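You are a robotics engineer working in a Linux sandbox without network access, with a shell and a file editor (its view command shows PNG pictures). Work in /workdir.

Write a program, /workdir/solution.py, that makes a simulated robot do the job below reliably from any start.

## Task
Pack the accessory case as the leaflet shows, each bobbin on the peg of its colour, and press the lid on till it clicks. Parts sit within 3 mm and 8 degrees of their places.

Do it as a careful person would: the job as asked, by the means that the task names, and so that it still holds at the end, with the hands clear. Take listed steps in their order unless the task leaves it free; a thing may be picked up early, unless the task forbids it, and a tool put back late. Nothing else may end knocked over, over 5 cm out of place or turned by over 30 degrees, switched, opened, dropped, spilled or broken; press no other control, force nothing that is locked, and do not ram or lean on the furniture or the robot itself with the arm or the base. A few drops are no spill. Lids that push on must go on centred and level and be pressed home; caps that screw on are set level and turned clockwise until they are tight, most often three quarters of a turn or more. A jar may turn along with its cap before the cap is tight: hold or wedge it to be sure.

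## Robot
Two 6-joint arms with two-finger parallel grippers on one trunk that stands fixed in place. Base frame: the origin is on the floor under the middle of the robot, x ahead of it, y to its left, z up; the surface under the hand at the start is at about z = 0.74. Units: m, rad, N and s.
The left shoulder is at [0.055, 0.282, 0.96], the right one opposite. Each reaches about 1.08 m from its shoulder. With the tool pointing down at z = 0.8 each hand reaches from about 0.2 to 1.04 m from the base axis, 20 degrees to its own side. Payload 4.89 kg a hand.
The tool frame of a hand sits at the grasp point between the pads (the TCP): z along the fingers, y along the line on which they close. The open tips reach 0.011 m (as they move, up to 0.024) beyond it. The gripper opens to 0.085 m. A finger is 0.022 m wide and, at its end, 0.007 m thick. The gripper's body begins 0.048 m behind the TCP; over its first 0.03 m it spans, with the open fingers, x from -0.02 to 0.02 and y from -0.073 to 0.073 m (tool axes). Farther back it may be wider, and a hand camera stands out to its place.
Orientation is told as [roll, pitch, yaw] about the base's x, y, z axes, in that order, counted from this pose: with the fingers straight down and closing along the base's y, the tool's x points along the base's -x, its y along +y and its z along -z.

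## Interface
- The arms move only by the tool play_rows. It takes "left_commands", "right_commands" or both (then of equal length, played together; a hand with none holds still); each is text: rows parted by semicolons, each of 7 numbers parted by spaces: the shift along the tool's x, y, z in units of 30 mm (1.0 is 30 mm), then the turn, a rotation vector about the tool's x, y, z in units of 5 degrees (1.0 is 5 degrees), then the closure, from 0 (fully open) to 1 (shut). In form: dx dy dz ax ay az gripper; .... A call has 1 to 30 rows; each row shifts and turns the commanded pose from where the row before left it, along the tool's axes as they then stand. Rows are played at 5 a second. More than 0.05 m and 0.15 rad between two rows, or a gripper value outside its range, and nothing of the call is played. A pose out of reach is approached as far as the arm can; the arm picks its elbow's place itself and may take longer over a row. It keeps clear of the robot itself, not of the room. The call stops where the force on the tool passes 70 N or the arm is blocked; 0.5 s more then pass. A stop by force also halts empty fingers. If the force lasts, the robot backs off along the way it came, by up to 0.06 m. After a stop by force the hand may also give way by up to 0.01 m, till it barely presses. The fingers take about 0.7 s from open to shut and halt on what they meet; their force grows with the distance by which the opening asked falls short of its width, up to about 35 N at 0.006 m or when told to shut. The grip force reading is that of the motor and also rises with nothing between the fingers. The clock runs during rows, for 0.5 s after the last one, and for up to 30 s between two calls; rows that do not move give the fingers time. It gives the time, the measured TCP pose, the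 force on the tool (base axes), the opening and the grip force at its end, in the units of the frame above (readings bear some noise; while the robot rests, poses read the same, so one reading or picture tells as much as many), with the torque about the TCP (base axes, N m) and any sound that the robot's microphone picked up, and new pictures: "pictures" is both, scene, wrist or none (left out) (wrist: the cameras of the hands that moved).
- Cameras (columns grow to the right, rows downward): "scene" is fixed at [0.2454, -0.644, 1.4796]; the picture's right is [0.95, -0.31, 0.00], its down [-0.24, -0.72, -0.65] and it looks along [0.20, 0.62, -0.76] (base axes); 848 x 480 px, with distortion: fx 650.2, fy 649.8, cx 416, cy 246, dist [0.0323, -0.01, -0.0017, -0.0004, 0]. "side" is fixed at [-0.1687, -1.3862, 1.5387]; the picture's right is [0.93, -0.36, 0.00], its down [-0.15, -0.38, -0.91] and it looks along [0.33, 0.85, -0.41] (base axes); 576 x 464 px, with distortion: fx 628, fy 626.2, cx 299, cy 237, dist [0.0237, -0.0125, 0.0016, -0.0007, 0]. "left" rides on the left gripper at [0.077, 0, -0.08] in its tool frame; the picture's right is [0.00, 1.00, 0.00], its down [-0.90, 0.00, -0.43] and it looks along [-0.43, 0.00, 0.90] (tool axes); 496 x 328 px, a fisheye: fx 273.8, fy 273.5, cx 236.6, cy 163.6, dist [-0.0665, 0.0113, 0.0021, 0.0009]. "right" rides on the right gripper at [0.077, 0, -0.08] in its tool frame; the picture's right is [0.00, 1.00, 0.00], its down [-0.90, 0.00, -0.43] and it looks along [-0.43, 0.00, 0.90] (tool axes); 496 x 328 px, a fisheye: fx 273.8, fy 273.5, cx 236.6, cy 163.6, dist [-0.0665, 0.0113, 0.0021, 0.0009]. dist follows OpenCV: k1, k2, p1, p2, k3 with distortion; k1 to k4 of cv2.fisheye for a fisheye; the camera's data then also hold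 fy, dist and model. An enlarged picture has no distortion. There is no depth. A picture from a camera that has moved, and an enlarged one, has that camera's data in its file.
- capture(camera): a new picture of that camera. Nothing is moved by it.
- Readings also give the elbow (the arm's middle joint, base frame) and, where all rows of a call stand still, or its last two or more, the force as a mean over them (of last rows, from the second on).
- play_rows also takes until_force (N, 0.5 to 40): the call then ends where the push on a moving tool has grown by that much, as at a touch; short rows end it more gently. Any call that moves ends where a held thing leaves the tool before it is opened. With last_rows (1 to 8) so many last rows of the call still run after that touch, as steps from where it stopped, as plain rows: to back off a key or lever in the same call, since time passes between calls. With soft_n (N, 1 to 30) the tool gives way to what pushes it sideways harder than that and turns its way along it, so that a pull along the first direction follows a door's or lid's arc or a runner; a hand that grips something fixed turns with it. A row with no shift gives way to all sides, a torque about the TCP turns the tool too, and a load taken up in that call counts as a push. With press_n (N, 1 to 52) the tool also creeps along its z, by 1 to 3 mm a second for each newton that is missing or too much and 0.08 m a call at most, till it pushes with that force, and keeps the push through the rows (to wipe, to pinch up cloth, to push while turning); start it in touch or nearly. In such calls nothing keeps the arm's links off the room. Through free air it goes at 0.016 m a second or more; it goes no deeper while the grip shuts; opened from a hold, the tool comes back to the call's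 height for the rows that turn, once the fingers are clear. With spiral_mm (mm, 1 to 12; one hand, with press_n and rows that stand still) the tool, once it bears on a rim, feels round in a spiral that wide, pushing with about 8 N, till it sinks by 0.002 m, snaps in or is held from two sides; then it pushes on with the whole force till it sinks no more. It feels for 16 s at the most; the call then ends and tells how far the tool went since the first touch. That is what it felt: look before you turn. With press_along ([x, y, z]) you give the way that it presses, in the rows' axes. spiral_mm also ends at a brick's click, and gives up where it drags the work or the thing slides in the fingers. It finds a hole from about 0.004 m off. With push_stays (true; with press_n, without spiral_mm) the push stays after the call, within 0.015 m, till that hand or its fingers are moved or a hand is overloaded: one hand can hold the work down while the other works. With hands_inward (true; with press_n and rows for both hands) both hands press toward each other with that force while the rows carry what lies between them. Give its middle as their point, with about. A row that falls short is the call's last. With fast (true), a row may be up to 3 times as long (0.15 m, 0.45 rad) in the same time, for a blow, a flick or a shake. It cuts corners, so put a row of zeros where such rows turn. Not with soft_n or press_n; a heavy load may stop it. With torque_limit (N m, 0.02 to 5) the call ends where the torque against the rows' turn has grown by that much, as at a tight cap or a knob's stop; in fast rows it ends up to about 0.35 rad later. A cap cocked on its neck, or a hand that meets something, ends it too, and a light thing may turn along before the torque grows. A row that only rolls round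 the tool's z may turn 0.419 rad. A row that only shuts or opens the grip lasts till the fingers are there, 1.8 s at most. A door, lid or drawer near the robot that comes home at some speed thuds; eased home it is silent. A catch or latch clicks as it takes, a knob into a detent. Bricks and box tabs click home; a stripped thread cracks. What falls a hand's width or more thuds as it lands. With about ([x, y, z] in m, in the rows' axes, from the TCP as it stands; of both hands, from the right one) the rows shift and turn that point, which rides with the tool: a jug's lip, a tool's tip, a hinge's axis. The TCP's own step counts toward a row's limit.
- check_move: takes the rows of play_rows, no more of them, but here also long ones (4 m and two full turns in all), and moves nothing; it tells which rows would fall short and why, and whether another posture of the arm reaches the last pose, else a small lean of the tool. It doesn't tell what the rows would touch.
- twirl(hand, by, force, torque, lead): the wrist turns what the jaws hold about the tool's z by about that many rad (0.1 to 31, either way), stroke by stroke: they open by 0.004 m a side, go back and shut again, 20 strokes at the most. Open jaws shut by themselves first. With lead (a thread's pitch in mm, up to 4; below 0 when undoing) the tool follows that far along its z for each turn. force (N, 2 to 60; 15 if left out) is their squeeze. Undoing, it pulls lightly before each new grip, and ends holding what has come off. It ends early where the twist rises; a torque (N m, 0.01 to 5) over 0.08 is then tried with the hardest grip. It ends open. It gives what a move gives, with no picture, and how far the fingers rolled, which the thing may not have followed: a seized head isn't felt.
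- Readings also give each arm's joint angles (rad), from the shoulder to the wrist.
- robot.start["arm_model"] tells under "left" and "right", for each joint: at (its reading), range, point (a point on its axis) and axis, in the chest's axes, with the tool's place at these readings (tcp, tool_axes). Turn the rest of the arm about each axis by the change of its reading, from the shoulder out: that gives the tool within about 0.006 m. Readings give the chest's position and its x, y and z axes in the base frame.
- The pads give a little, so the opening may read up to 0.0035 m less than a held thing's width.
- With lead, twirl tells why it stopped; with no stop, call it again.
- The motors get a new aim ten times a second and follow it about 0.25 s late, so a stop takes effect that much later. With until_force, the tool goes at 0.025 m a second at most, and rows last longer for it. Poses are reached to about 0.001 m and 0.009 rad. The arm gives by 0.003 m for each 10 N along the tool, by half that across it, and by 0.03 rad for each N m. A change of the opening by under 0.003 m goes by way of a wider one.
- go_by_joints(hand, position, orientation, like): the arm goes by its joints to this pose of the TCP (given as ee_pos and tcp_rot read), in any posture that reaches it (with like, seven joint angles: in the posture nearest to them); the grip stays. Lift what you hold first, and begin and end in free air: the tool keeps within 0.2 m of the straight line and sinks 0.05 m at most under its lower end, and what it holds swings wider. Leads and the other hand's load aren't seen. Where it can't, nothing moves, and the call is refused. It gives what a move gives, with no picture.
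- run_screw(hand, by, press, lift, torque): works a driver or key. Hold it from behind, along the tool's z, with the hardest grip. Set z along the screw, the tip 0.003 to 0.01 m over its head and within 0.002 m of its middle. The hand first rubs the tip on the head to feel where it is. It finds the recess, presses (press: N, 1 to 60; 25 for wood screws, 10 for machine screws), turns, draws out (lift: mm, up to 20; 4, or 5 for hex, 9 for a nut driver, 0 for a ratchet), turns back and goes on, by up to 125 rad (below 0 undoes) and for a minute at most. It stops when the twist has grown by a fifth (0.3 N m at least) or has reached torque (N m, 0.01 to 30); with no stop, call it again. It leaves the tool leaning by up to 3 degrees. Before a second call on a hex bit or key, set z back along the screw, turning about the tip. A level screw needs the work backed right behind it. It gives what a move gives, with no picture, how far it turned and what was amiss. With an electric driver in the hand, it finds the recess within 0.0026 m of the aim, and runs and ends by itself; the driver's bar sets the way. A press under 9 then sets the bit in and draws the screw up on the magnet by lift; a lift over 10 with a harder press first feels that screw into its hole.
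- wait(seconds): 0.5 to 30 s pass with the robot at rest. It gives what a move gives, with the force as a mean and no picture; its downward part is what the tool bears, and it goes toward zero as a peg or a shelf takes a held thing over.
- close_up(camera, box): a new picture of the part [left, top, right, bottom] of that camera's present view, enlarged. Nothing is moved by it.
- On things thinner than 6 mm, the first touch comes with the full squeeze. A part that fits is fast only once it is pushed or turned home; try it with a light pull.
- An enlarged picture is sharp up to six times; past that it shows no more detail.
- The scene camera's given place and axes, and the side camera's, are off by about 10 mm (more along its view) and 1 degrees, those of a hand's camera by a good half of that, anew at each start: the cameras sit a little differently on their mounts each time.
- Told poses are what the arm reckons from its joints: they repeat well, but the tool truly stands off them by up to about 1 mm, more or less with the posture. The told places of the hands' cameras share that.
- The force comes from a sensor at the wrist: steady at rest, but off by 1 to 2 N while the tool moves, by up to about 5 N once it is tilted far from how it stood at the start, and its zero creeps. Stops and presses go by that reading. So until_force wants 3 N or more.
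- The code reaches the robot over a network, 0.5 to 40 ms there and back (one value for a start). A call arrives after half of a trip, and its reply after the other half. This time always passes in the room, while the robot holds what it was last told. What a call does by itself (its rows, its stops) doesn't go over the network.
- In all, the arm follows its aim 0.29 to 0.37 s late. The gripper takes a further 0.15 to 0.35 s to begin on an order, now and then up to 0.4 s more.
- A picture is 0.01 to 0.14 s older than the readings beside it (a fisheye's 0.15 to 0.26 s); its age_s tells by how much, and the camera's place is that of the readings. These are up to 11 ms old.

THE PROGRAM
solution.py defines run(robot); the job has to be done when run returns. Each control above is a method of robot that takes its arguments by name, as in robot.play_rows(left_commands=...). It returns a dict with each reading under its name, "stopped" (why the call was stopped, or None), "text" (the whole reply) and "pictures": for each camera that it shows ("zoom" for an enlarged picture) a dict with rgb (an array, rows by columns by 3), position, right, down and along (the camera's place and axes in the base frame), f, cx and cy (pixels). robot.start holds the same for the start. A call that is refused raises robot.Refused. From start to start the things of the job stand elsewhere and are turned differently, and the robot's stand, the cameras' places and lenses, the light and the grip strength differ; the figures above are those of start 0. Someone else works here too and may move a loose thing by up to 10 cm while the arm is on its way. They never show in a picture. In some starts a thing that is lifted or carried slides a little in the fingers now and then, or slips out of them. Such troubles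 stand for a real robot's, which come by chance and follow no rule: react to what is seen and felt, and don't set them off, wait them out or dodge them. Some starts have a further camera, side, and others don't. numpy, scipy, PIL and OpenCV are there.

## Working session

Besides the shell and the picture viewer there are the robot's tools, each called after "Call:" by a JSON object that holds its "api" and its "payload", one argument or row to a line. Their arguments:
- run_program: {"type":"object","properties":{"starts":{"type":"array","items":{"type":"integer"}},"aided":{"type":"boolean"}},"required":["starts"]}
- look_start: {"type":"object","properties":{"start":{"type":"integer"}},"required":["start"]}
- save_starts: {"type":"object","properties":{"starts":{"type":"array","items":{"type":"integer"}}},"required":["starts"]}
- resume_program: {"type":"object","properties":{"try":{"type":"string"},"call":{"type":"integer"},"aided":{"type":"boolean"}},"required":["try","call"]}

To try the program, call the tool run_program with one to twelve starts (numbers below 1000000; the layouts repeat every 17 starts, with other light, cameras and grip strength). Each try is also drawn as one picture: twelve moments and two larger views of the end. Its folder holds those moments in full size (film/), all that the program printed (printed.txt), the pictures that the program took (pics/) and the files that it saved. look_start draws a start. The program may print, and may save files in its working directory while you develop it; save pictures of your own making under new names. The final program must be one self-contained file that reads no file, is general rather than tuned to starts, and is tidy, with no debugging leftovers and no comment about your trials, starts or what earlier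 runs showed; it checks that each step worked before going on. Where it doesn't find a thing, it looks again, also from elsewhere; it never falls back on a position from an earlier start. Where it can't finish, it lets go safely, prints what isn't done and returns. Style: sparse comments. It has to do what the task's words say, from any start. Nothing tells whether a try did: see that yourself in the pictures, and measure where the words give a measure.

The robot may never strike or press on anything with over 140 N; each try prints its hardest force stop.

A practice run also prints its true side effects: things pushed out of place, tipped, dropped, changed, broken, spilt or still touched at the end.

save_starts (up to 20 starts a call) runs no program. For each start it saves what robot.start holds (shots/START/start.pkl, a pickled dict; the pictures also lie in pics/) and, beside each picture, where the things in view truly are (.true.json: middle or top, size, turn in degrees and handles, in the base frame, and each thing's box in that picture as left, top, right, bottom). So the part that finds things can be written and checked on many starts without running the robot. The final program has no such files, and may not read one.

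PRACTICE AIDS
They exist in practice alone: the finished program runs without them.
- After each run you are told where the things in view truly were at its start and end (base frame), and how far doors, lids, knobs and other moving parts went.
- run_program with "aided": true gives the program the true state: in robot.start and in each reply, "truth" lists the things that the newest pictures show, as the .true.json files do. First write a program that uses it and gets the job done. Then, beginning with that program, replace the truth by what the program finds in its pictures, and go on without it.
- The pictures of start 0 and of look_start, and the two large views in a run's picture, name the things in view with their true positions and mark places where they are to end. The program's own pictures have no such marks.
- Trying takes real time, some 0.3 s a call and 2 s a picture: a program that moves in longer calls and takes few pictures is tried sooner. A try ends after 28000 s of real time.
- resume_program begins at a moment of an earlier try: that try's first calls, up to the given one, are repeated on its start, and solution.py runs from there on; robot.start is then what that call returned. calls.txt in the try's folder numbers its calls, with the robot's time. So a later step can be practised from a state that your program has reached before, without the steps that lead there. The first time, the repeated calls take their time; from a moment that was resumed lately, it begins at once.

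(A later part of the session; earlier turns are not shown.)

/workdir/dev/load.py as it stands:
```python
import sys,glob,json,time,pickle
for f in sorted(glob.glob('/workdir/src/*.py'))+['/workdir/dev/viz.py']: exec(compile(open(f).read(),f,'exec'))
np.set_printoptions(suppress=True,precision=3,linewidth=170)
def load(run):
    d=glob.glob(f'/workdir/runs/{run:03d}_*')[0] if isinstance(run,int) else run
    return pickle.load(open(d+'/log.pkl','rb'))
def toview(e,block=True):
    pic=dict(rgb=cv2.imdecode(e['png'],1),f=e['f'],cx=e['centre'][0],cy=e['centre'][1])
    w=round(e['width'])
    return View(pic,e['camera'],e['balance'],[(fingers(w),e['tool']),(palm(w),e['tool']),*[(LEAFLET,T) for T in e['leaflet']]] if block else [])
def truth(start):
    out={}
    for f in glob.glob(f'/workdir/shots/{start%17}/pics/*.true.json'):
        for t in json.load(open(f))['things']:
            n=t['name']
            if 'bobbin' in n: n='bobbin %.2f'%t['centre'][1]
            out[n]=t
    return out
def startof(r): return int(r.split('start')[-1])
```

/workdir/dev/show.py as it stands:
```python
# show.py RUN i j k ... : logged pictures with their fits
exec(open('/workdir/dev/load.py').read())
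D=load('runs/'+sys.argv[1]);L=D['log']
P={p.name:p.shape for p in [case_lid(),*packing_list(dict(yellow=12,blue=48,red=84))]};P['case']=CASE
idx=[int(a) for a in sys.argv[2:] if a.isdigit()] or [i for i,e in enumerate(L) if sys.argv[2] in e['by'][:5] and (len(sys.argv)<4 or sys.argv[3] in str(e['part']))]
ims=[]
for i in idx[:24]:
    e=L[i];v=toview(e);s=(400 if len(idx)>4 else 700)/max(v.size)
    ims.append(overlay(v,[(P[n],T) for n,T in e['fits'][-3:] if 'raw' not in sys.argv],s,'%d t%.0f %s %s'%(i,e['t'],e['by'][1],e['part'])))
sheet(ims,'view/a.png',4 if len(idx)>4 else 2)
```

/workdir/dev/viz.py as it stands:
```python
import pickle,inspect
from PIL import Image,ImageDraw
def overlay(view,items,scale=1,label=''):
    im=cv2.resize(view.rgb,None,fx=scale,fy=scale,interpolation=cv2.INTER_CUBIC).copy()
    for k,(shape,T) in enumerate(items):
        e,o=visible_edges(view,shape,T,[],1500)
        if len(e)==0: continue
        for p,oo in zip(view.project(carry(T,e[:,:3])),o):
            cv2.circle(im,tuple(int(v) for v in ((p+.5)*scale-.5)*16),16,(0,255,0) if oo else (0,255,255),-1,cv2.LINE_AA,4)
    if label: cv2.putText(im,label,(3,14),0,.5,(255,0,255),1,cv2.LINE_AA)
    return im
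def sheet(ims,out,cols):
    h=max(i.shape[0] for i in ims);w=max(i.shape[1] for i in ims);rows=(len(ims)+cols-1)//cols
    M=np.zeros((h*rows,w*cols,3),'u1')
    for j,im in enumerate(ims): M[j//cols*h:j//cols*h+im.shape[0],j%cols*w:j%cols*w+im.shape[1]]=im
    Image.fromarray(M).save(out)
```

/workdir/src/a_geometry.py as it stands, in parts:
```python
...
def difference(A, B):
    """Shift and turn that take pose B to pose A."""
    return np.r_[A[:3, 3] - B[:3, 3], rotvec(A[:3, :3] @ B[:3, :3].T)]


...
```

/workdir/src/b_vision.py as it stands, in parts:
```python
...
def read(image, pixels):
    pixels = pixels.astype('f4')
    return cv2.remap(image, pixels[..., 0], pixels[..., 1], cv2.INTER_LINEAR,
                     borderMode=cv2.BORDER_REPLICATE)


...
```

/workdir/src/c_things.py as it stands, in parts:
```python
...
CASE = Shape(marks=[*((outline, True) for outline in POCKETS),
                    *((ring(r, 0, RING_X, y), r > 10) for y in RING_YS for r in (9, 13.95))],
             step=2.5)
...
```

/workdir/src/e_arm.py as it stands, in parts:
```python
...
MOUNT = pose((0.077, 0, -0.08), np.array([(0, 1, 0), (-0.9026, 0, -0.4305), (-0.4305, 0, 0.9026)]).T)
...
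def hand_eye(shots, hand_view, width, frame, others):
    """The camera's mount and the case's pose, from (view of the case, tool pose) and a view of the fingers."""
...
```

```bash
cd /workdir; for s in 38 50; do echo == $s; t=$(grep -n 'pack case lid' runs/011_start$s/trace.txt | head -1 | awk '{print $2}'); grep 'pack case lid' runs/011_start$s/trace.txt; done; awk '/pack case lid/{f=1} f' runs/011_start38/trace.txt | sed -E "s/ +/ /g; s/\[ /[/g" | cut -c1-170 | head -90
```

```text
== 38
 689.5 pack case lid
== 50
 588.9 pack case lid
 689.5 pack case lid
 689.5 locate case lid
 696.8 pic 125 left
 696.8 -> sight case lid n1 merit 0.93 [-85.2 -246.1 26.2] z[0 2 100]
 702.8 pic 126 left
 702.8 -> sight case lid n2 merit 0.99 [-85.5 -246.2 26.2] z[0 4 100]
 702.8 pick [-85.5 -246.2 26.2] z[0 4 100]
 707.5 -> approach left w14 seat tool [-85.6 -245.4 44.9] z[0 -4 -100]
 707.5 pic 127 left
 707.5 pick fit score 1.00 1.00 [-0.3 0.2 -0.3]mm [0.3 -0.1 0.2]deg 
 711.8 -> play {'until_force': 5} | None | at [-86.6 -245. 60.4] F[0.7 0.5 0.2] w28.3 | 
 714.1 -> play {'until_force': 5} | None | at [-85.8 -245.3 44.4] F[0.6 0.4 0.3] w28.3 | 
 715.8 -> grip asked 5.0 width 14.0 force 29.9
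 715.8 place None
 726.3 pic 128 left
 726.3 -> sight_held score 0.91 [-0.4 0. 0.2]mm [1. 0.3 0. ]deg
 726.3 pic 129 left
 726.3 -> sight_case [0.8 -0.4 0.1]mm [-0. -0. 0.1]deg
 726.3 -> align [1.8 -1.3 0.3]mm [0.3 1. 0.7]deg goal [1.1 -1. 54.5] z[-2 1 -100]
 729.2 pic 130 left
 729.2 -> sight_held score 0.91 [-0.1 -0. 0.3]mm [0.4 -0.2 0. ]deg
 729.2 pic 131 left
 729.2 -> sight_case [-1.7 0.3 0.1]mm [-0. 0. 0.5]deg
 729.2 -> align [-2.3 0.7 0.2]mm [-0.2 0.4 0.4]deg goal [-1.2 -0.3 54.7] z[-3 0 -100]
 731.4 pic 132 left
 731.4 -> sight_held score 0.92 [-0.1 0. 0.2]mm [0.1 -0.2 -0. ]deg
 731.4 pic 133 left
 731.4 -> sight_case [0.5 -0.2 -0. ]mm [0. -0. -0.1]deg
 731.4 -> align [2.2 -0.5 0. ]mm [-0.2 0.1 -0.6]deg goal [1. -0.8 54.7] z[-3 0 -100]
 733.5 pic 134 left
 733.5 -> sight_held score 0.91 [-0. -0. 0.1]mm [0. -0.1 0. ]deg
 733.5 pic 135 left
 733.5 -> sight_case [-1.8 0. 0.1]mm [-0. 0. 0.4]deg
 733.5 -> align [-2.3 0.2 0.2]mm [-0.1 0.1 0.6]deg goal [-1.3 -0.6 54.9] z[-3 0 -100]
 733.5 !! lower Setback('the case lid keeps sliding')
 735.0 -> grip asked 5.0 width 14.0 force 29.5
 740.0 pic 136 left
 740.0 -> sight_held score 0.91 [-0. 0. 0.]mm [-0.1 -0. -0. ]deg
 740.0 pic 137 left
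 740.0 -> sight_case [0.5 -0.4 0.1]mm [-0. 0. 0.1]deg
 740.0 -> align [2.3 -0.5 0.1]mm [-0. -0.1 -0.3]deg goal [1. -1. 55.] z[-3 0 -100]
 742.9 pic 138 left
 742.9 -> sight_held score 0.90 [-0. -0. 0.1]mm [0.1 -0.1 0. ]deg
 742.9 pic 139 left
 742.9 -> sight_case [-1.7 0.2 0.1]mm [-0. 0. 0.4]deg
 742.9 -> align [-2.2 0.6 0.1]mm [-0.1 0.1 0.3]deg goal [-1.2 -0.4 55. ] z[-3 -1 -100]
 745.0 pic 140 left
 745.0 -> sight_held score 0.90 [-0. -0. 0.]mm [-0.1 -0.1 -0. ]deg
 745.0 pic 141 left
 745.0 -> sight_case [0.6 -0.3 0.1]mm [-0. 0. 0.2]deg
 745.0 -> align [2.3 -0.5 0.1]mm [-0.1 -0.1 -0.2]deg goal [1.1 -0.9 55.1] z[-3 -1 -100]
 747.8 pic 142 left
 747.8 -> sight_held score 0.91 [-0. -0. -0.]mm [0. 0.1 0. ]deg
 747.8 pic 143 left
 747.8 -> sight_case [-1.7 0.1 0.1]mm [-0. 0. 0.3]deg
 747.8 -> align [-2.3 0.4 -0. ]mm [0.1 0. 0.2]deg goal [-1.2 -0.5 55.1] z[-3 -1 -100]
 747.8 !! lower Setback('the case lid keeps sliding')
 749.3 -> grip asked 5.0 width 14.0 force 29.8
 754.2 pic 144 left
 754.2 -> sight_held score 0.91 [-0. 0. -0.]mm [-0.1 -0. -0.1]deg
 754.2 pic 145 left
 754.2 -> sight_case [0.8 -0.3 0.1]mm [-0. 0. 0.1]deg
 754.2 -> align [2.5 -0.4 0.1]mm [-0. -0.1 -0.3]deg goal [1.3 -0.9 55.1] z[-2 -1 -100]
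 757.2 pic 146 left
 757.2 -> sight_held score 0.90 [0. -0. 0.]mm [0. 0. 0.]deg
 757.2 pic 147 left
 757.2 -> sight_case [-1.6 -0.1 0.1]mm [-0. 0. 0.4]deg
 757.2 -> align [-2.5 0.2 0. ]mm [0. 0. 0.3]deg goal [-1.2 -0.7 55.1] z[-2 -1 -100]
 760.0 pic 148 left
 760.0 -> sight_held score 0.90 [-0. 0. 0.]mm [-0.1 -0. -0. ]deg
 760.0 pic 149 left
 760.0 -> sight_case [0.6 -0.2 0.1]mm [-0. 0. 0.2]deg
 760.0 -> align [2.2 -0.1 0.1]mm [-0. -0.1 -0.2]deg goal [1.1 -0.9 55.2] z[-2 -1 -100]
 762.8 pic 150 left
 762.8 -> sight_held score 0.90 [-0. -0. 0.]mm [-0. -0. 0.]deg
 762.8 pic 151 left
 762.8 -> sight_case [-1.4 -0.2 0.1]mm [-0. 0. 0.4]deg
 762.8 -> align [-2. 0. -0.]mm [-0. -0. 0.2]deg goal [-1. -0.8 55.2] z[-2 -1 -100]
 762.8 !! lower Setback('the case lid keeps sliding')
 764.3 -> grip asked 5.0 width 14.0 force 29.7
 764.3 recover 
 765.6 -> grip asked 5.0 width 14.0 force 30.1
 765.6 place [-92. -207. 27.] z[0 0 100]
 776.5 pic 152 left
 776.5 -> sight_held score 0.89 [0.1 0. -0.2]mm [-0. 0.1 -0.1]deg
 776.5 -> align [-0.1 -0. -0.2]mm [0. 0.1 -0.1]deg goal [-91.4 -206.6 46.5] z[1 -2 -100]
 779.3 pic 153 left
 779.3 -> sight_held score 0.91 [0.1 0. -0.1]mm [-0. 0.1 -0. ]deg
 779.3 -> align [-0. -0. -0.1]mm [0. 0.1 -0. ]deg goal [-91.4 -206.6 46.4] z[1 -2 -100]
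 783.2 -> play {'until_force': 4} | None | at [-91.3 -206.4 45.2] F[0.6 0.7 -0.7] w14.0 | 
```

```bash
cd /workdir; OMP_NUM_THREADS=1 timeout 200 python dev/show.py 011_start38 131 133 130 129; awk '/pack case lid/{f=1} f' runs/011_start50/trace.txt | sed -E "s/ +/ /g; s/\[ /[/g" | grep -E 'sight_case|align|!!' | cut -c1-170 | head -30
```

```text
 618.9 -> sight_case [0.9 2.9 0. ]mm [-0. 0. 0.1]deg
 618.9 -> align [1.6 2.3 0.4]mm [0.3 0.4 0. ]deg goal [1.1 2.8 54.6] z[-1 1 -100]
 621.8 -> sight_case [-1.4 0.4 0.1]mm [-0. 0. 0.3]deg
 621.8 -> align [-2.3 -2.6 0.3]mm [-0.2 0.1 0.2]deg goal [-1.2 0.2 54.9] z[-1 0 -100]
 624.4 -> sight_case [0.7 0.1 0.1]mm [-0. 0. 0.2]deg
 624.4 -> align [2.1 -0.3 0.1]mm [-0.1 -0.1 -0.2]deg goal [1. -0.1 55. ] z[-1 0 -100]
 626.5 -> sight_case [-1.5 0.3 0.1]mm [-0. 0. 0.4]deg
 626.5 -> align [-2.2 0.2 0. ]mm [-0.1 -0. 0.3]deg goal [-1.3 0.1 55.1] z[-1 0 -100]
 626.5 !! lower Setback('the case lid keeps sliding')
 632.8 -> sight_case [1.1 0.1 0.1]mm [-0. 0. 0.1]deg
 632.8 -> align [2.6 -0.3 0.1]mm [-0. 0. -0.3]deg goal [1.3 -0.2 55.1] z[-1 0 -100]
 635.7 -> sight_case [-1.4 0.2 0.1]mm [-0. 0. 0.3]deg
 635.7 -> align [-2.5 0.2 0. ]mm [0. -0. 0.2]deg goal [-1.2 0. 55.1] z[-1 0 -100]
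 638.3 -> sight_case [0.8 0.1 0.1]mm [-0. 0. 0.1]deg
 638.3 -> align [2.2 -0.2 -0. ]mm [0. -0.1 -0.1]deg goal [1. -0.2 55.1] z[-1 0 -100]
 640.4 -> sight_case [-1.5 0.4 0.1]mm [-0. 0. 0.4]deg
 640.4 -> align [-2.3 0.3 0. ]mm [-0. 0. 0.2]deg goal [-1.3 0.2 55.2] z[-1 0 -100]
 640.4 !! lower Setback('the case lid keeps sliding')
 646.6 -> sight_case [0.7 0.2 0.1]mm [-0. 0. 0.1]deg
 646.6 -> align [2.2 -0.2 0. ]mm [-0. 0. -0.3]deg goal [0.9 -0. 55.1] z[-1 0 -100]
 649.5 -> sight_case [-1.7 0.7 0.1]mm [-0. 0. 0.4]deg
 649.5 -> align [-2.4 0.5 0. ]mm [-0. -0. 0.3]deg goal [-1.5 0.5 55.2] z[-1 0 -100]
 652.2 -> sight_case [0.8 -0.1 0.1]mm [-0. 0. 0.1]deg
 652.2 -> align [2.5 -0.8 0. ]mm [0. -0. -0.3]deg goal [1. -0.3 55.2] z[-1 0 -100]
 654.2 -> sight_case [-1.6 0.3 0.1]mm [-0. 0. 0.3]deg
 654.2 -> align [-2.4 0.4 0. ]mm [-0. 0. 0.2]deg goal [-1.4 0.1 55.2] z[-1 0 -100]
 654.2 !! lower Setback('the case lid keeps sliding')
 662.4 -> align [0.1 0.1 -0. ]mm [-0.2 -0.1 -0.2]deg goal [-91.7 207.3 46.7] z[0 -1 -100]
 665.1 -> align [-0. 0. 0.]mm [-0.1 -0.1 0. ]deg goal [-91.7 207.3 46.8] z[1 -1 -100]
 705.5 -> sight_case [0.7 -0. 0.1]mm [-0. 0. 0.1]deg
```

View /workdir/view/a.png

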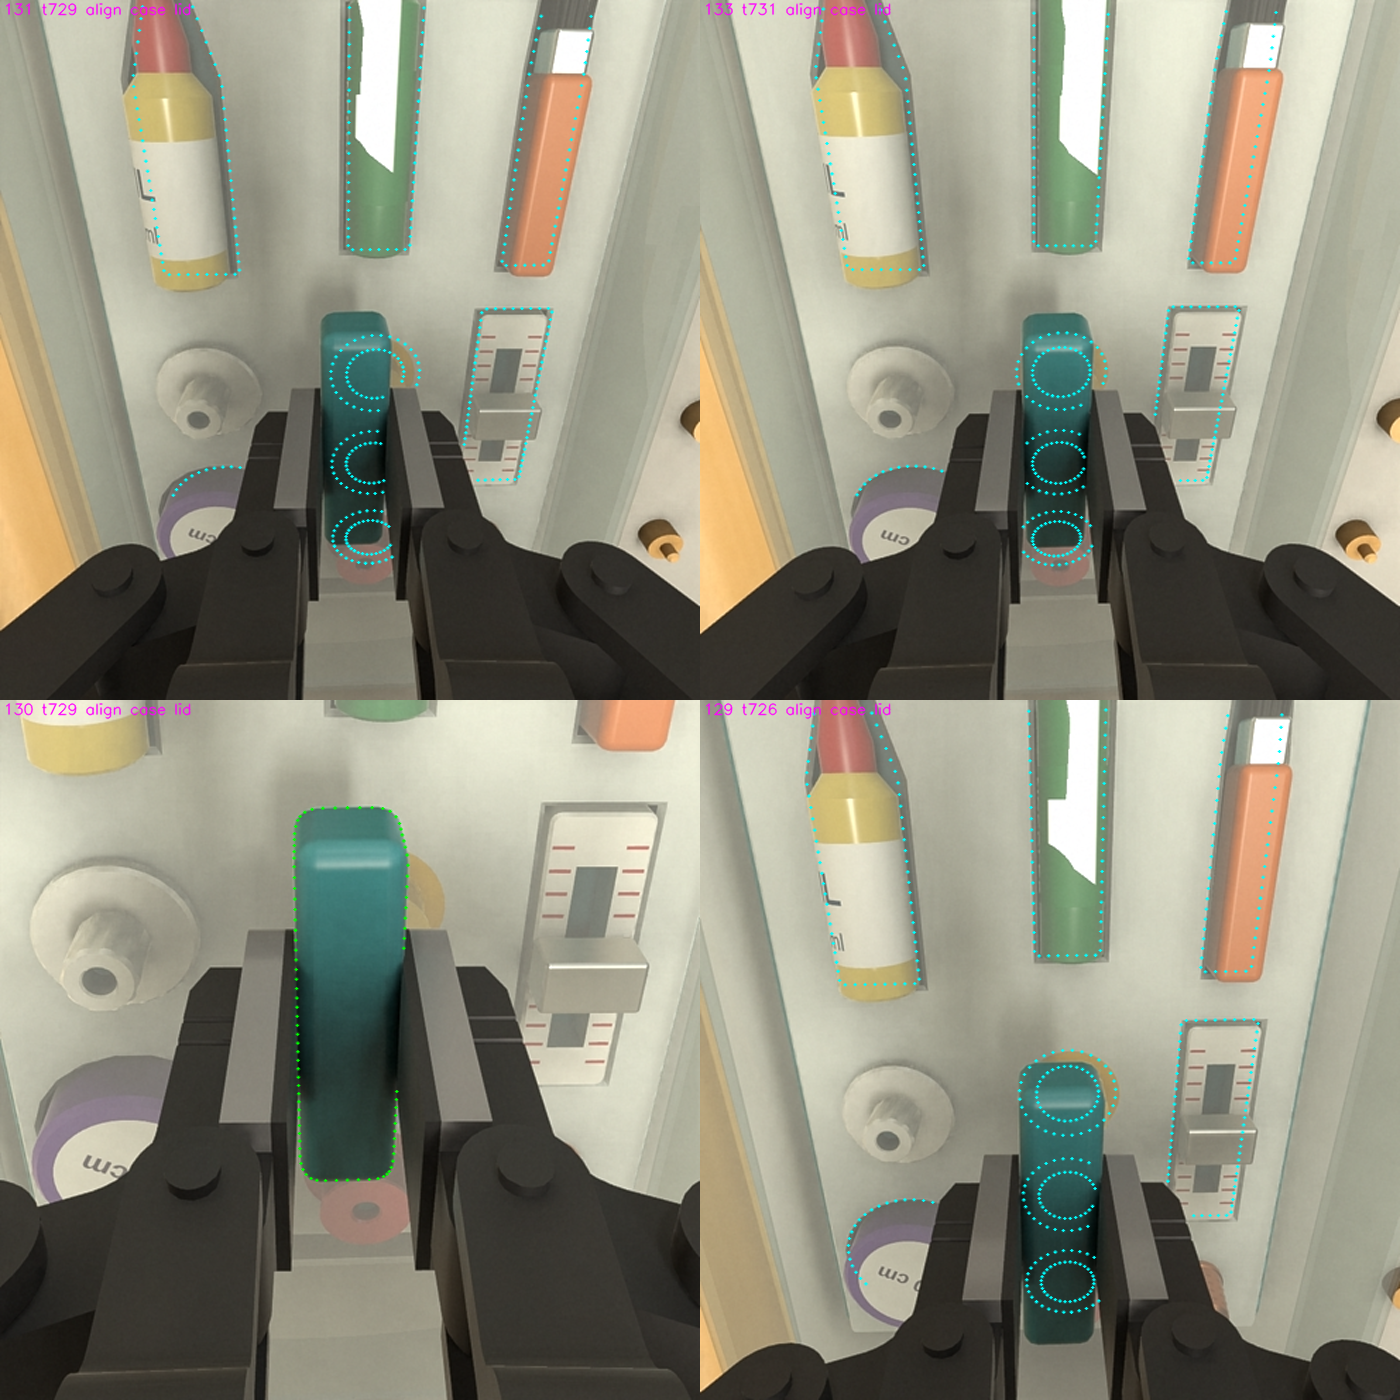

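```bash
cd /workdir; awk '/pack oil dropper/{f=1} f' runs/011_start45/trace.txt | sed -E "s/ +/ /g; s/\[ /[/g" | grep -v "until_force': 5} | None" | cut -c1-210 | head -110
```

```text
 53.2 pack oil dropper
 53.2 locate oil dropper
 79.3 pic 13 left
 79.3 -> sight oil dropper n1 merit 0.92 [-155.9 245.1 21.3] z[1 1 100]
 84.7 pic 14 left
 84.7 -> sight oil dropper n2 merit 0.83 [-157.3 244. 24.2] z[0 0 100]
 84.7 -> is_seated False oil dropper [-201.3 301.8 20.2]mm [-90. -0. -0.1]deg
 84.7 pick [-157.3 244. 24.2] z[0 0 100]
 92.3 -> approach left w20 seat tool [-146.7 262.4 17.5] z[-43 -75 -50]
 92.3 pic 15 left
 92.3 pick fit score 0.91 0.89 [0.2 -0.6 -0.5]mm [-0.4 0.2 0. ]deg 
 100.7 -> grip asked 11.0 width 19.6 force 24.8
 100.7 place None
 107.1 pic 16 left
 107.1 -> sight_held score 0.87 [-1.7 0.1 1.9]mm [0. -0.5 -0.2]deg
 107.1 pic 17 left
 107.1 -> sight_case [-0.5 3.5 0.2]mm [-0. 0. -0.]deg
 107.1 -> align [-0.4 1.3 1. ]mm [-0.5 0. -0.2]deg goal [43.6 -49.9 26.3] z[0 49 -87]
 110.2 pic 18 left
 110.2 -> sight_held score 0.87 [0.3 -0. -0.4]mm [0.1 0.1 -0.1]deg
 110.2 pic 19 left
 110.2 -> sight_case [-1. 4.8 0.1]mm [-0. 0. -0.]deg
 110.2 -> align [-0.5 1.7 -0.3]mm [0.1 -0. -0. ]deg goal [43.1 -48.2 26. ] z[0 49 -87]
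 112.9 pic 20 left
 112.9 -> sight_held score 0.87 [0.2 0. -0.2]mm [0.1 0.1 -0. ]deg
 112.9 pic 21 left
 112.9 -> sight_case [-0.9 4.8 0.2]mm [-0. 0. -0.]deg
 112.9 -> align [0. 0.1 -0.1]mm [0.1 -0. -0. ]deg goal [43.2 -48.1 25.9] z[0 50 -87]
 115.9 -> play {'until_force': 4} | stopped in row 5 (left hand): the force on the tool changed by as much as was asked; the commanded pose now lies on the row's line, as far along as the tool got | at [43.9 -4
 117.5 -> play {'press_n': 10, 'press_along': [0.4976152565168798, 0.006503757726108383, 0.8673636772576475]} | None | at [43.7 -48.6 30. ] F[-0.2 -0.8 6.4] w19.6 | ["left joints allow a turn about the tool's z
 119.0 -> play {'press_n': 2, 'press_along': [0.4976152565168798, 0.006503757726108383, 0.8673636772576475]} | None | at [43. -47.9 30.2] F[-0.7 -0.5 2.2] w19.6 | ["left joints allow a turn about the tool's z o
 136.3 -> play {'press_n': 8, 'press_along': [0.4976161033622253, 0.006503499742839752, 0.8673631933477814], 'spiral_mm': 3} | None | at [41.1 -48.9 28. ] F[4.1 -1.2 7.4] w19.6 | ["left joints allow a turn abou
 137.7 -> play {'press_n': 2, 'press_along': [0.4976161033622253, 0.006503499742839752, 0.8673631933477814]} | None | at [39.9 -48.6 28.6] F[1.8 0. 2.8] w19.6 | ["left joints allow a turn about the tool's z of:
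 137.7 !! lower Setback('the oil dropper does not go down')
 139.0 -> grip asked 11.0 width 19.6 force 24.8
 143.3 pic 22 left
 143.3 -> sight_held score 0.86 [-0. 0. -0.1]mm [0.1 -3.6 0. ]deg
 143.3 pic 23 left
 143.3 -> sight_case [-2.1 9.8 0.1]mm [-0. 0. -0.4]deg
 143.3 -> align [-1.5 6. -0.3]mm [-3.6 0. -0.3]deg goal [41.8 -42. 25.5] z[0 44 -90]
 146.1 pic 24 left
 146.1 -> sight_held score 0.86 [-0.1 -0. 0.1]mm [0.1 -0.2 0. ]deg
 146.1 pic 25 left
 146.1 -> sight_case [-2. 9.7 0.2]mm [-0. 0. -0.3]deg
 146.1 -> align [0.1 -0. 0.2]mm [-0.2 0. 0.1]deg goal [42. -42.1 25.5] z[0 44 -90]
 149.0 pic 26 left
 149.0 -> sight_held score 0.86 [0.2 0. -0.2]mm [0. 0.2 -0.1]deg
 149.0 pic 27 left
 149.0 -> sight_case [-2.3 10.3 0.1]mm [-0. 0. -0.4]deg
 149.0 -> align [-0.3 0.7 -0.1]mm [0.2 -0. -0.2]deg goal [41.6 -41.4 25.3] z[0 44 -90]
 152.3 -> play {'until_force': 4} | stopped in row 6 (left hand): the force on the tool changed by as much as was asked; the commanded pose now lies on the row's line, as far along as the tool got | at [41.5 -4
 154.0 -> play {'press_n': 10, 'press_along': [0.433165095580021, -0.007289641923298096, 0.901275680513457]} | None | at [41.8 -42.7 29.6] F[-1.3 -4.2 7.8] w19.6 | ["left joints allow a turn about the tool's z 
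 155.4 -> play {'press_n': 2, 'press_along': [0.433165095580021, -0.007289641923298096, 0.901275680513457]} | None | at [42. -42.2 30. ] F[-0.8 -3.9 3.8] w19.6 | ["left joints allow a turn about the tool's z of
 172.7 -> play {'press_n': 8, 'press_along': [0.4331645392079863, -0.009092836312684774, 0.9012595597252867], 'spiral_mm': 3} | None | at [41.7 -43.7 28. ] F[2.9 0.2 6.8] w19.6 | ["left joints allow a turn abou
 174.2 -> play {'press_n': 2, 'press_along': [0.4331645392079863, -0.009092836312684774, 0.9012595597252867]} | None | at [40.5 -43.4 28.3] F[2.1 -0.6 2.2] w19.6 | ["left joints allow a turn about the tool's z 
 175.9 -> grip asked 27.0 width 26.8 force 0.0
 178.3 pic 28 left
 178.3 -> sight_case [-1.3 11.2 0.2]mm [-0. 0. -0.2]deg
 178.3 locate oil dropper
 183.8 pic 29 left
 183.8 -> sight_case [0.6 8.6 -0. ]mm [0. 0. -0.3]deg
 183.8 -> sight oil dropper n2 merit 0.73 [41.1 -51.3 6.1] z[0 -100 1]
 183.8 -> is_seated False oil dropper [-3.2 -1.9 2.1]mm [-0.5 0. 0.4]deg
 183.8 pick [41.1 -51.3 6.1] z[0 -100 1]
 189.4 -> approach left w20 seat tool [41.1 -48.1 27.3] z[0 -1 -100]
 189.4 pic 30 left
 189.4 pick fit score 0.89 0.87 [0.3 -0.2 -0.5]mm [1.3 -0. 0.1]deg 
 197.8 -> grip asked 11.0 width 19.6 force 25.5
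 197.8 place None
 200.4 pic 31 left
 200.4 -> sight_held score 0.77 [-0.3 0. -0.2]mm [-0.1 0.3 0. ]deg
 200.4 pic 32 left
 200.4 -> sight_case [-1. 7.3 -0. ]mm [0. -0. -0.1]deg
 200.4 -> align [-1.5 -0.8 -0.2]mm [-0.3 0. 0.2]deg goal [42.8 -47.2 24.9] z[0 -1 -100]
 203.3 pic 33 left
 203.3 -> sight_held score 0.83 [0.2 -0. -0.3]mm [0.1 0.2 -0. ]deg
 203.3 pic 34 left
 203.3 -> sight_case [-1. 7.2 0. ]mm [0. -0. 0.]deg
 203.3 -> align [0.1 -0.2 -0.2]mm [-0.2 -0. 0.1]deg goal [42.9 -47.4 24.7] z[0 -1 -100]
 207.3 -> play {'until_force': 4} | stopped in row 8 (left hand): the force on the tool changed by as much as was asked; the commanded pose now lies on the row's line, as far along as the tool got | at [42.6 -4
 209.0 -> play {'press_n': 10, 'press_along': [0.00807534794028836, 0.0032294453987052577, 0.9999536738793435]} | None | at [42.8 -47.7 26. ] F[-1.5 1.1 9.4] w19.6 | ["left joints allow a turn about the tool's 
 210.4 -> play {'press_n': 2, 'press_along': [0.00807534794028836, 0.0032294453987052577, 0.9999536738793435]} | None | at [42.9 -47.7 26.2] F[0.1 -0.2 2.7] w19.6 | ["left joints allow a turn about the tool's z
 212.3 -> grip asked 27.0 width 26.8 force 0.1
 214.8 pic 35 left
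 214.8 -> sight_case [-0.9 7.4 -0. ]mm [0. -0. -0.2]deg
 214.8 locate oil dropper
 220.7 pic 36 left
 220.7 -> sight_case [0.6 9.5 0.1]mm [0. -0. -0.2]deg
 220.7 -> sight oil dropper n2 merit 0.83 [43.3 -50.5 5.1] z[0 -100 -1]
 220.7 -> is_seated False oil dropper [-1. -2.1 1.1]mm [0.8 -0. 0.4]deg
 220.7 pick [43.3 -50.5 5.1] z[0 -100 -1]
 226.8 -> approach left w20 seat tool [43.3 -38.8 26.4] z[0 1 -100]
 226.8 pic 37 left
 226.8 pick fit score 0.96 0.93 [-0.4 -0.4 0.1]mm [0.4 -0. -0.2]deg 
 235.2 -> grip asked 11.0 width 19.6 force 24.3
 235.2 place None
 237.8 pic 38 left
 237.8 -> sight_held score 0.77 [-0. 0. -0.]mm [-0.1 -0.1 -0.1]deg
 237.8 pic 39 left
 237.8 -> sight_case [-1.1 7.2 -0. ]mm [0. -0. -0.1]deg
 237.8 -> align [-1.6 -2.2 -0. ]mm [0.1 -0. 0.1]deg goal [42.8 -38.6 25.1] z[0 0 -100]
 240.7 pic 40 left
 240.7 -> sight_held score 0.82 [0.1 0. -0.1]mm [-0.2 0. 0. ]deg
 240.7 pic 41 left
 240.7 -> sight_case [-1.2 7.1 0. ]mm [0. -0. -0.1]deg
 240.7 -> align [-0.1 -0.2 -0.1]mm [-0. 0. 0.1]deg goal [42.7 -38.8 25. ] z[0 0 -100]
 244.5 -> play {'until_force': 4} | None | at [43.1 -39.1 26.6] F[-0.3 -0.6 2.9] w19.6 | 
 246.2 -> play {'press_n': 10, 'press_along': [-0.0007029320460886821, 1.515008612519608e-06, 0.9999912480484918]} | None | at [43.5 -39.3 26.3] F[-1.7 0.2 8.6] w19.6 | ["left joints allow a turn about the tool
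 247.7 -> play {'press_n': 2, 'press_along': [-0.0007029320460886821, 1.515008612519608e-06, 0.9999912480484918]} | None | at [43.4 -38.9 26.5] F[0. -1.5 2.9] w19.6 | ["left joints allow a turn about the tool's
 249.2 -> grip asked 27.0 width 26.8 force 0.0
```

```bash
cd /workdir; cat dev/load.py; grep -c -E 'leant|blocked' runs/011_*/trace.txt; grep -h '!!' runs/011_*/trace.txt | sed -E 's/^ *[0-9.]+ +//' | sort | uniq -c; ls runs/011_start45 runs/011_start45/film | head -40
```

```text
import sys,glob,json,time,pickle
for f in sorted(glob.glob('/workdir/src/*.py'))+['/workdir/dev/viz.py']: exec(compile(open(f).read(),f,'exec'))
np.set_printoptions(suppress=True,precision=3,linewidth=170)
def load(run):
    d=glob.glob(f'/workdir/runs/{run:03d}_*')[0] if isinstance(run,int) else run
    return pickle.load(open(d+'/log.pkl','rb'))
def toview(e,block=True):
    pic=dict(rgb=cv2.imdecode(e['png'],1),f=e['f'],cx=e['centre'][0],cy=e['centre'][1])
    w=round(e['width'])
    return View(pic,e['camera'],e['balance'],[(fingers(w),e['tool']),(palm(w),e['tool']),*[(LEAFLET,T) for T in e['leaflet']]] if block else [])
def truth(start):
    out={}
    for f in glob.glob(f'/workdir/shots/{start%17}/pics/*.true.json'):
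        for t in json.load(open(f))['things']:
            n=t['name']
            if 'bobbin' in n: n='bobbin %.2f'%t['centre'][1]
            out[n]=t
    return out
def startof(r): return int(r.split('start')[-1])
runs/011_start35/trace.txt:0
runs/011_start38/trace.txt:0
runs/011_start39/trace.txt:0
runs/011_start41/trace.txt:0
runs/011_start42/trace.txt:0
runs/011_start43/trace.txt:0
runs/011_start45/trace.txt:0
runs/011_start46/trace.txt:0
runs/011_start47/trace.txt:0
runs/011_start48/trace.txt:0
runs/011_start50/trace.txt:0
runs/011_start66/trace.txt:0
      1 !! align Setback('the spool stopper is not seen in the fingers')
     40 !! lower Setback('the case lid keeps sliding')
      1 !! lower Setback('the oil dropper does not go down')
      1 !! pack Failure('the case lid could not be put in its place')
      1 !! pack Failure('the spool stopper could not be put in its place')
      1 !! travel Setback('stopped in row 20 (left hand): the held thing left the tool; the commanded pose is now the measured one')
      1 !! travel Setback('stopped in row 22 (left hand): the held thing left the tool; the commanded pose is now the measured one')
      1 !! travel Setback('stopped in row 25 (left hand): the held thing left the tool; the commanded pose is now the measured one')
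     11 !! travel Setback('there is no clear way')
runs/011_start45:
calls.txt
film
film.png
log.pkl
pics
printed.txt
solution.py
trace.txt

runs/011_start45/film:
00_0s.png
01_26s.png
02_74s.png
03_99s.png
04_136s.png
05_184s.png
06_234s.png
07_296s.png
08_376s.png
09_472s.png
10_586s.png
11_718s.png
```

```bash
cd /workdir; grep -h -- '-> calibrate' runs/011_*/trace.txt | sed -E "s/ +/ /g; s/\[ /[/g"; head -40 runs/011_start45/trace.txt | sed -E "s/ +/ /g; s/\[ /[/g" | cut -c1-200; for r in runs/011_*; do echo $r $(grep 'sight_case' $r/trace.txt | head -3 | sed -E 's/.*sight_case//; s/mm.*//; s/ +/ /g'); done
```

```text
 21.4 -> calibrate case [571.6 55.5 768. ] z[0 0 100] mount [-1.5 -0.6 1.4]mm [-0.2 0.2 -0.2]deg
 19.1 -> calibrate case [519.7 -94.8 768. ] z[0 0 100] mount [-5. -3. 7.6]mm [-0.4 -0.3 -0.1]deg
 21.7 -> calibrate case [669.6 -46.9 768.3] z[0 0 100] mount [-4.4 0.9 -6.8]mm [-0.3 0.5 0.1]deg
 111.5 -> calibrate case [670.2 -45.1 768.3] z[0 0 100] mount [-6. 0.5 -2.1]mm [-0.2 -0.1 0.2]deg
 19.9 -> calibrate case [519.8 -95.4 768.1] z[0 0 100] mount [6.6 0.1 -9.1]mm [-0. -0. -0.1]deg
 20.8 -> calibrate case [521.2 7.2 767.8] z[0 0 100] mount [-0.9 -3.4 -4.7]mm [-0.1 0.8 0.1]deg
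 21.5 -> calibrate case [570. 105.8 767.7] z[0 0 100] mount [4.5 -2.3 -4. ]mm [0.5 0.2 0.4]deg
 235.3 -> calibrate case [570.4 105. 768.5] z[0 0 100] mount [2.6 -4.8 -0. ]mm [-0.4 0.4 -0. ]deg
 20.8 -> calibrate case [520. 4.5 765.3] z[0 0 100] mount [5.3 0.1 -12.4]mm [-0.1 -0.2 -0.3]deg
 21.3 -> calibrate case [469.3 4.6 767.7] z[0 0 100] mount [-2. -0. -1.]mm [-0.2 -0.3 -0.3]deg
 21.1 -> calibrate case [569.9 4.2 768.4] z[0 0 100] mount [-6.3 -6.9 10.1]mm [-0.1 -0. -0.6]deg
 19.7 -> calibrate case [520. -45.4 768.1] z[0 0 100] mount [0.6 -0.2 -5.5]mm [-0.2 0.4 0.1]deg
 20.2 -> calibrate case [620.5 -96.5 768.4] z[0 0 100] mount [-6. -2.2 8. ]mm [0.2 0.4 0.2]deg
 100.5 -> calibrate case [620.1 -95.9 768.1] z[0 0 100] mount [-2.4 -5. 4. ]mm [-0.7 0.5 0.1]deg
 21.0 -> calibrate case [669. 6.6 767.5] z[0 0 100] mount [3.3 1.5 8.2]mm [-0. 0.5 0. ]deg
 116.5 -> calibrate case [668.8 4.1 767. ] z[0 0 100] mount [7.4 -0.9 -11.3]mm [0.2 -0.6 0.3]deg
 8.4 pic 0 left
 8.4 calibrate left
 11.5 pic 1 left
 15.4 pic 2 left
 20.8 pic 3 left
 20.8 pic 4 left
 20.8 -> calibrate case [520. 4.5 765.3] z[0 0 100] mount [5.3 0.1 -12.4]mm [-0.1 -0.2 -0.3]deg
 26.1 pic 5 left
 30.8 pic 6 left
 34.4 pic 7 left
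 38.0 pic 8 left
 41.6 pic 9 left
 45.2 pic 10 left
 48.8 pic 11 left
 53.2 pic 12 left
 53.2 -> sight case lid n7 merit 0.96 [-106.3 -281. 26.3] z[1 -1 100]
 53.2 -> sight cleaning brush n7 merit 0.82 [-23.6 197.8 -7.7] z[-1 -4 100]
 53.2 -> sight oil dropper n7 merit 0.71 [-156.6 243.6 21.3] z[1 0 100]
 53.2 -> sight needle tube n7 merit 0.64 [60.3 250.4 -3.1] z[0 100 0]
 53.2 -> sight tape measure n7 merit 0.74 [-23.1 329.2 -12.2] z[-2 33 95]
 53.2 -> sight copper thimble n7 merit 0.79 [-169.7 3.8 -5.2] z[0 0 100]
 53.2 -> sight yellow bobbin n7 merit 0.75 [-129.5 99.6 -1. ] z[0 0 100]
 53.2 -> sight blue bobbin n7 merit 0.81 [-129.5 -20.1 -0.7] z[-3 -1 100]
 53.2 -> sight red bobbin n7 merit 0.82 [-129.6 39.9 -0.4] z[-3 0 100]
 53.2 -> sight buttonhole slide n7 merit 0.69 [-96.9 225.7 -6.5] z[0 0 100]
 53.2 -> sight spool stopper n7 merit 0.75 [-217.1 145.1 -14.4] z[0 -3 100]
 53.2 pack oil dropper
 53.2 locate oil dropper
 79.3 pic 13 left
 79.3 -> sight oil dropper n1 merit 0.92 [-155.9 245.1 21.3] z[1 1 100]
 84.7 pic 14 left
 84.7 -> sight oil dropper n2 merit 0.83 [-157.3 244. 24.2] z[0 0 100]
 84.7 -> is_seated False oil dropper [-201.3 301.8 20.2]mm [-90. -0. -0.1]deg
 84.7 pick [-157.3 244. 24.2] z[0 0 100]
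 92.3 -> approach left w20 seat tool [-146.7 262.4 17.5] z[-43 -75 -50]
 92.3 pic 15 left
 92.3 pick fit score 0.91 0.89 [0.2 -0.6 -0.5]mm [-0.4 0.2 0. ]deg 
 96.5 -> play {'until_force': 5} | None | at [-139.1 274.1 25.2] F[1.1 1.4 -0.4] w34.0 | 
 98.8 -> play {'until_force': 5} | None | at [-146.3 261.5 17.5] F[0.7 0.6 -0.2] w34.0 | 
 100.7 -> grip asked 11.0 width 19.6 force 24.8
runs/011_start35 [-0.1 0.4 0.1] [-0.2 0.6 0. ] [-0.3 0.8 0.3]
runs/011_start38 [-0.2 0.5 -0. ] [-0.3 1. 0.1] [-0.5 0.7 0.2]
runs/011_start39 [ 0.3 -0.2 -0.1] [-0.2 -0.2 -0.1] [ 0. -0.3 -0.1]
runs/011_start41 [0.5 0.8 0.1] [0.5 1.3 0. ] [0.5 1.2 0.2]
runs/011_start42 [-0.3 1.2 0.2] [-0.7 2.3 0.1] [-0.4 1.4 0.1]
runs/011_start43 [ 0.3 0.4 -0. ] [0.6 0.1 0.2] [ 0. -0.6 -0. ]
runs/011_start45 [-0.5 3.5 0.2] [-1. 4.8 0.1] [-0.9 4.8 0.2]
runs/011_start46 [0.2 1.2 0.1] [ 0.4 1.2 -0. ] [0.7 1. 0. ]
runs/011_start47 [0.6 1. 0. ] [0.2 1. 0.1] [0.4 1.2 0.1]
runs/011_start48 [-0.1 0.8 -0.1] [-0.1 1.4 -0. ] [-0.1 0.4 -0. ]
runs/011_start50 [ 0. 0.7 -0.2] [ 0.2 0.9 -0.1] [-0.4 0.8 -0.3]
runs/011_start66 [ 0.4 1.3 -0. ] [0.3 1.4 0. ] [ 0.4 1.2 -0. ]
```

```bash
cd /workdir; OMP_NUM_THREADS=1 timeout 200 python dev/show.py 011_start45 0 1 2 3 4 16 17 19; cat runs/011_start45/printed.txt | head -40 | cut -c1-250
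```

```text
Not in place: tape measure, yellow bobbin, blue bobbin, red bobbin, needle tube, cleaning brush, buttonhole slide, copper thimble, case lid (the spool stopper could not be put in its place)
t 718 cpu 78  dropper:the oil dropper does not go down;  stopper:ol stopper could not be put in its place
```

View /workdir/view/a.png

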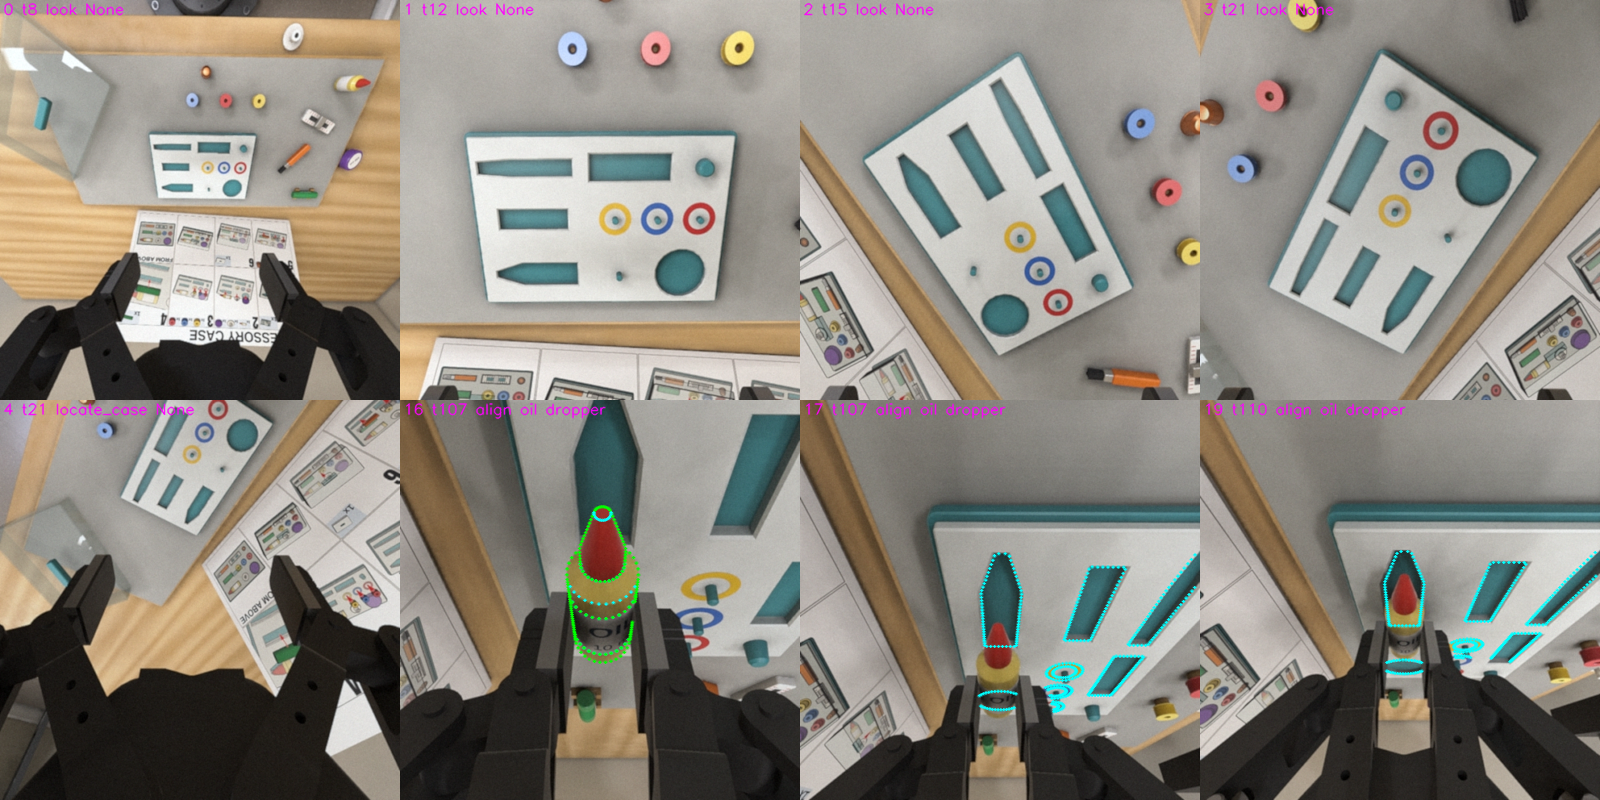

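```bash
cd /workdir; ls dev; cat > dev/t_cal.py <<'EOF'
# re-runs the hand-eye calibration on the logs
exec(open('/workdir/dev/load.py').read())
np.set_printoptions(precision=1)
import os
ims=[]
for run in sorted(r for a in sys.argv[1:] for r in glob.glob('runs/'+a+'*')):
    if not os.path.exists(run+'/log.pkl'): continue
    L=load(run)['log']
    for i,e in enumerate(L):
        if 'by' in e and 'calibrate' in e['by'][:1]+e['by'][:2] and 'look' not in e['by'][:2] and 'zoom' not in e['by'][:1]:
            shots=[(toview(x),x['tool']) for x in L[i-3:i]]
            seen=[]
            F0=Fit
            class Fit(F0):
                def __init__(s,views,shape,T,*a,**k):
                    F0.__init__(s,views,shape,T,*a,**k)
                    if shape is not CASE: seen.append(s)
            mount,case=hand_eye(shots,toview(e,False),round(e['width']),e['case'],[])
            Fit=F0
            best=max(seen,key=lambda f:f.score)
            print(run[5:],e['side'],'z %.1f'%((e['case']@case)[2,3]*1e3),'mount',difference(mount,MOUNT)[:3]*1e3,'pads',best.T[:3,3]*1e3,'%.2f'%best.score,
                  ' '.join('%.1f:%.2f'%(f.T[2,3]*1e3,f.score) for f in seen if f.score>best.score-0.1))
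            ims.append(overlay(best.views[0],[(best.shape,best.T)],800/max(best.views[0].size),run[5:]))
sheet(ims[:6],'view/a.png',2)
EOF
OMP_NUM_THREADS=1 timeout 500 python dev/t_cal.py 011_start45 011_start66 011_start41 011_start38;  OMP_NUM_THREADS=1 python - <<'EOF'
exec(open('/workdir/dev/load.py').read())
L=load('runs/011_start45')['log']
for e in L[:6]: print(e['by'])
EOF
```

```text
ba.pkl
ba.py
cal.py
cal_left.pkl
cal_right.pkl
casefit.py
common.py
cradle.py
dims.py
ed.py
fitparts.py
grip.py
lib0.py
lidfit.py
load.py
log.py
m1.py
m2.py
models0.py
rect.py
show.py
survey_only.py
t.py
t_cal.py
t_cal2.py
t_col.py
t_held.py
t_lead.py
t_one.py
t_plan.py
t_seat.py
t_sight.py
t_tiles.py
t_white.py
t_why.py
t_why2.py
tr.sh
viz.py
x_band.py
011_start38 left z 768.0 mount [-5.  -3.   7.6] pads [ 0.6  0.4 -6.8] 0.75 -6.8:0.75
011_start41 left z 768.1 mount [ 6.6  0.1 -9.1] pads [1.2 0.1 9. ] 0.75 9.0:0.75 9.0:0.75
011_start45 left z 765.3 mount [  5.3   0.1 -12.4] pads [ 1.8 -0.1 11.5] 0.73 11.0:0.65 11.5:0.73 11.6:0.73
011_start66 left z 767.5 mount [3.3 1.5 8.2] pads [ 1.6 -0.2 -8.5] 0.84 -8.5:0.84 -8.5:0.84
011_start66 right z 767.0 mount [  7.4  -0.9 -11.3] pads [ 0.7 -0.3 11.2] 0.78 11.2:0.78 11.2:0.78 11.2:0.78
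['zoom', 'look', 'locate_case', 'survey', 'do', 'run', 'run', '<module>', '_run_code', '_run_module_as_main']
['zoom', 'look', 'calibrate', 'locate_case', 'survey', 'do', 'run', 'run', '<module>', '_run_code', '_run_module_as_main']
['zoom', 'look', 'calibrate', 'locate_case', 'survey', 'do', 'run', 'run', '<module>', '_run_code', '_run_module_as_main']
['zoom', 'look', 'calibrate', 'locate_case', 'survey', 'do', 'run', 'run', '<module>', '_run_code', '_run_module_as_main']
['calibrate', 'locate_case', 'survey', 'do', 'run', 'run', '<module>', '_run_code', '_run_module_as_main']
['zoom', 'look', 'locate_leaflet', 'survey', 'do', 'run', 'run', '<module>', '_run_code', '_run_module_as_main']
```

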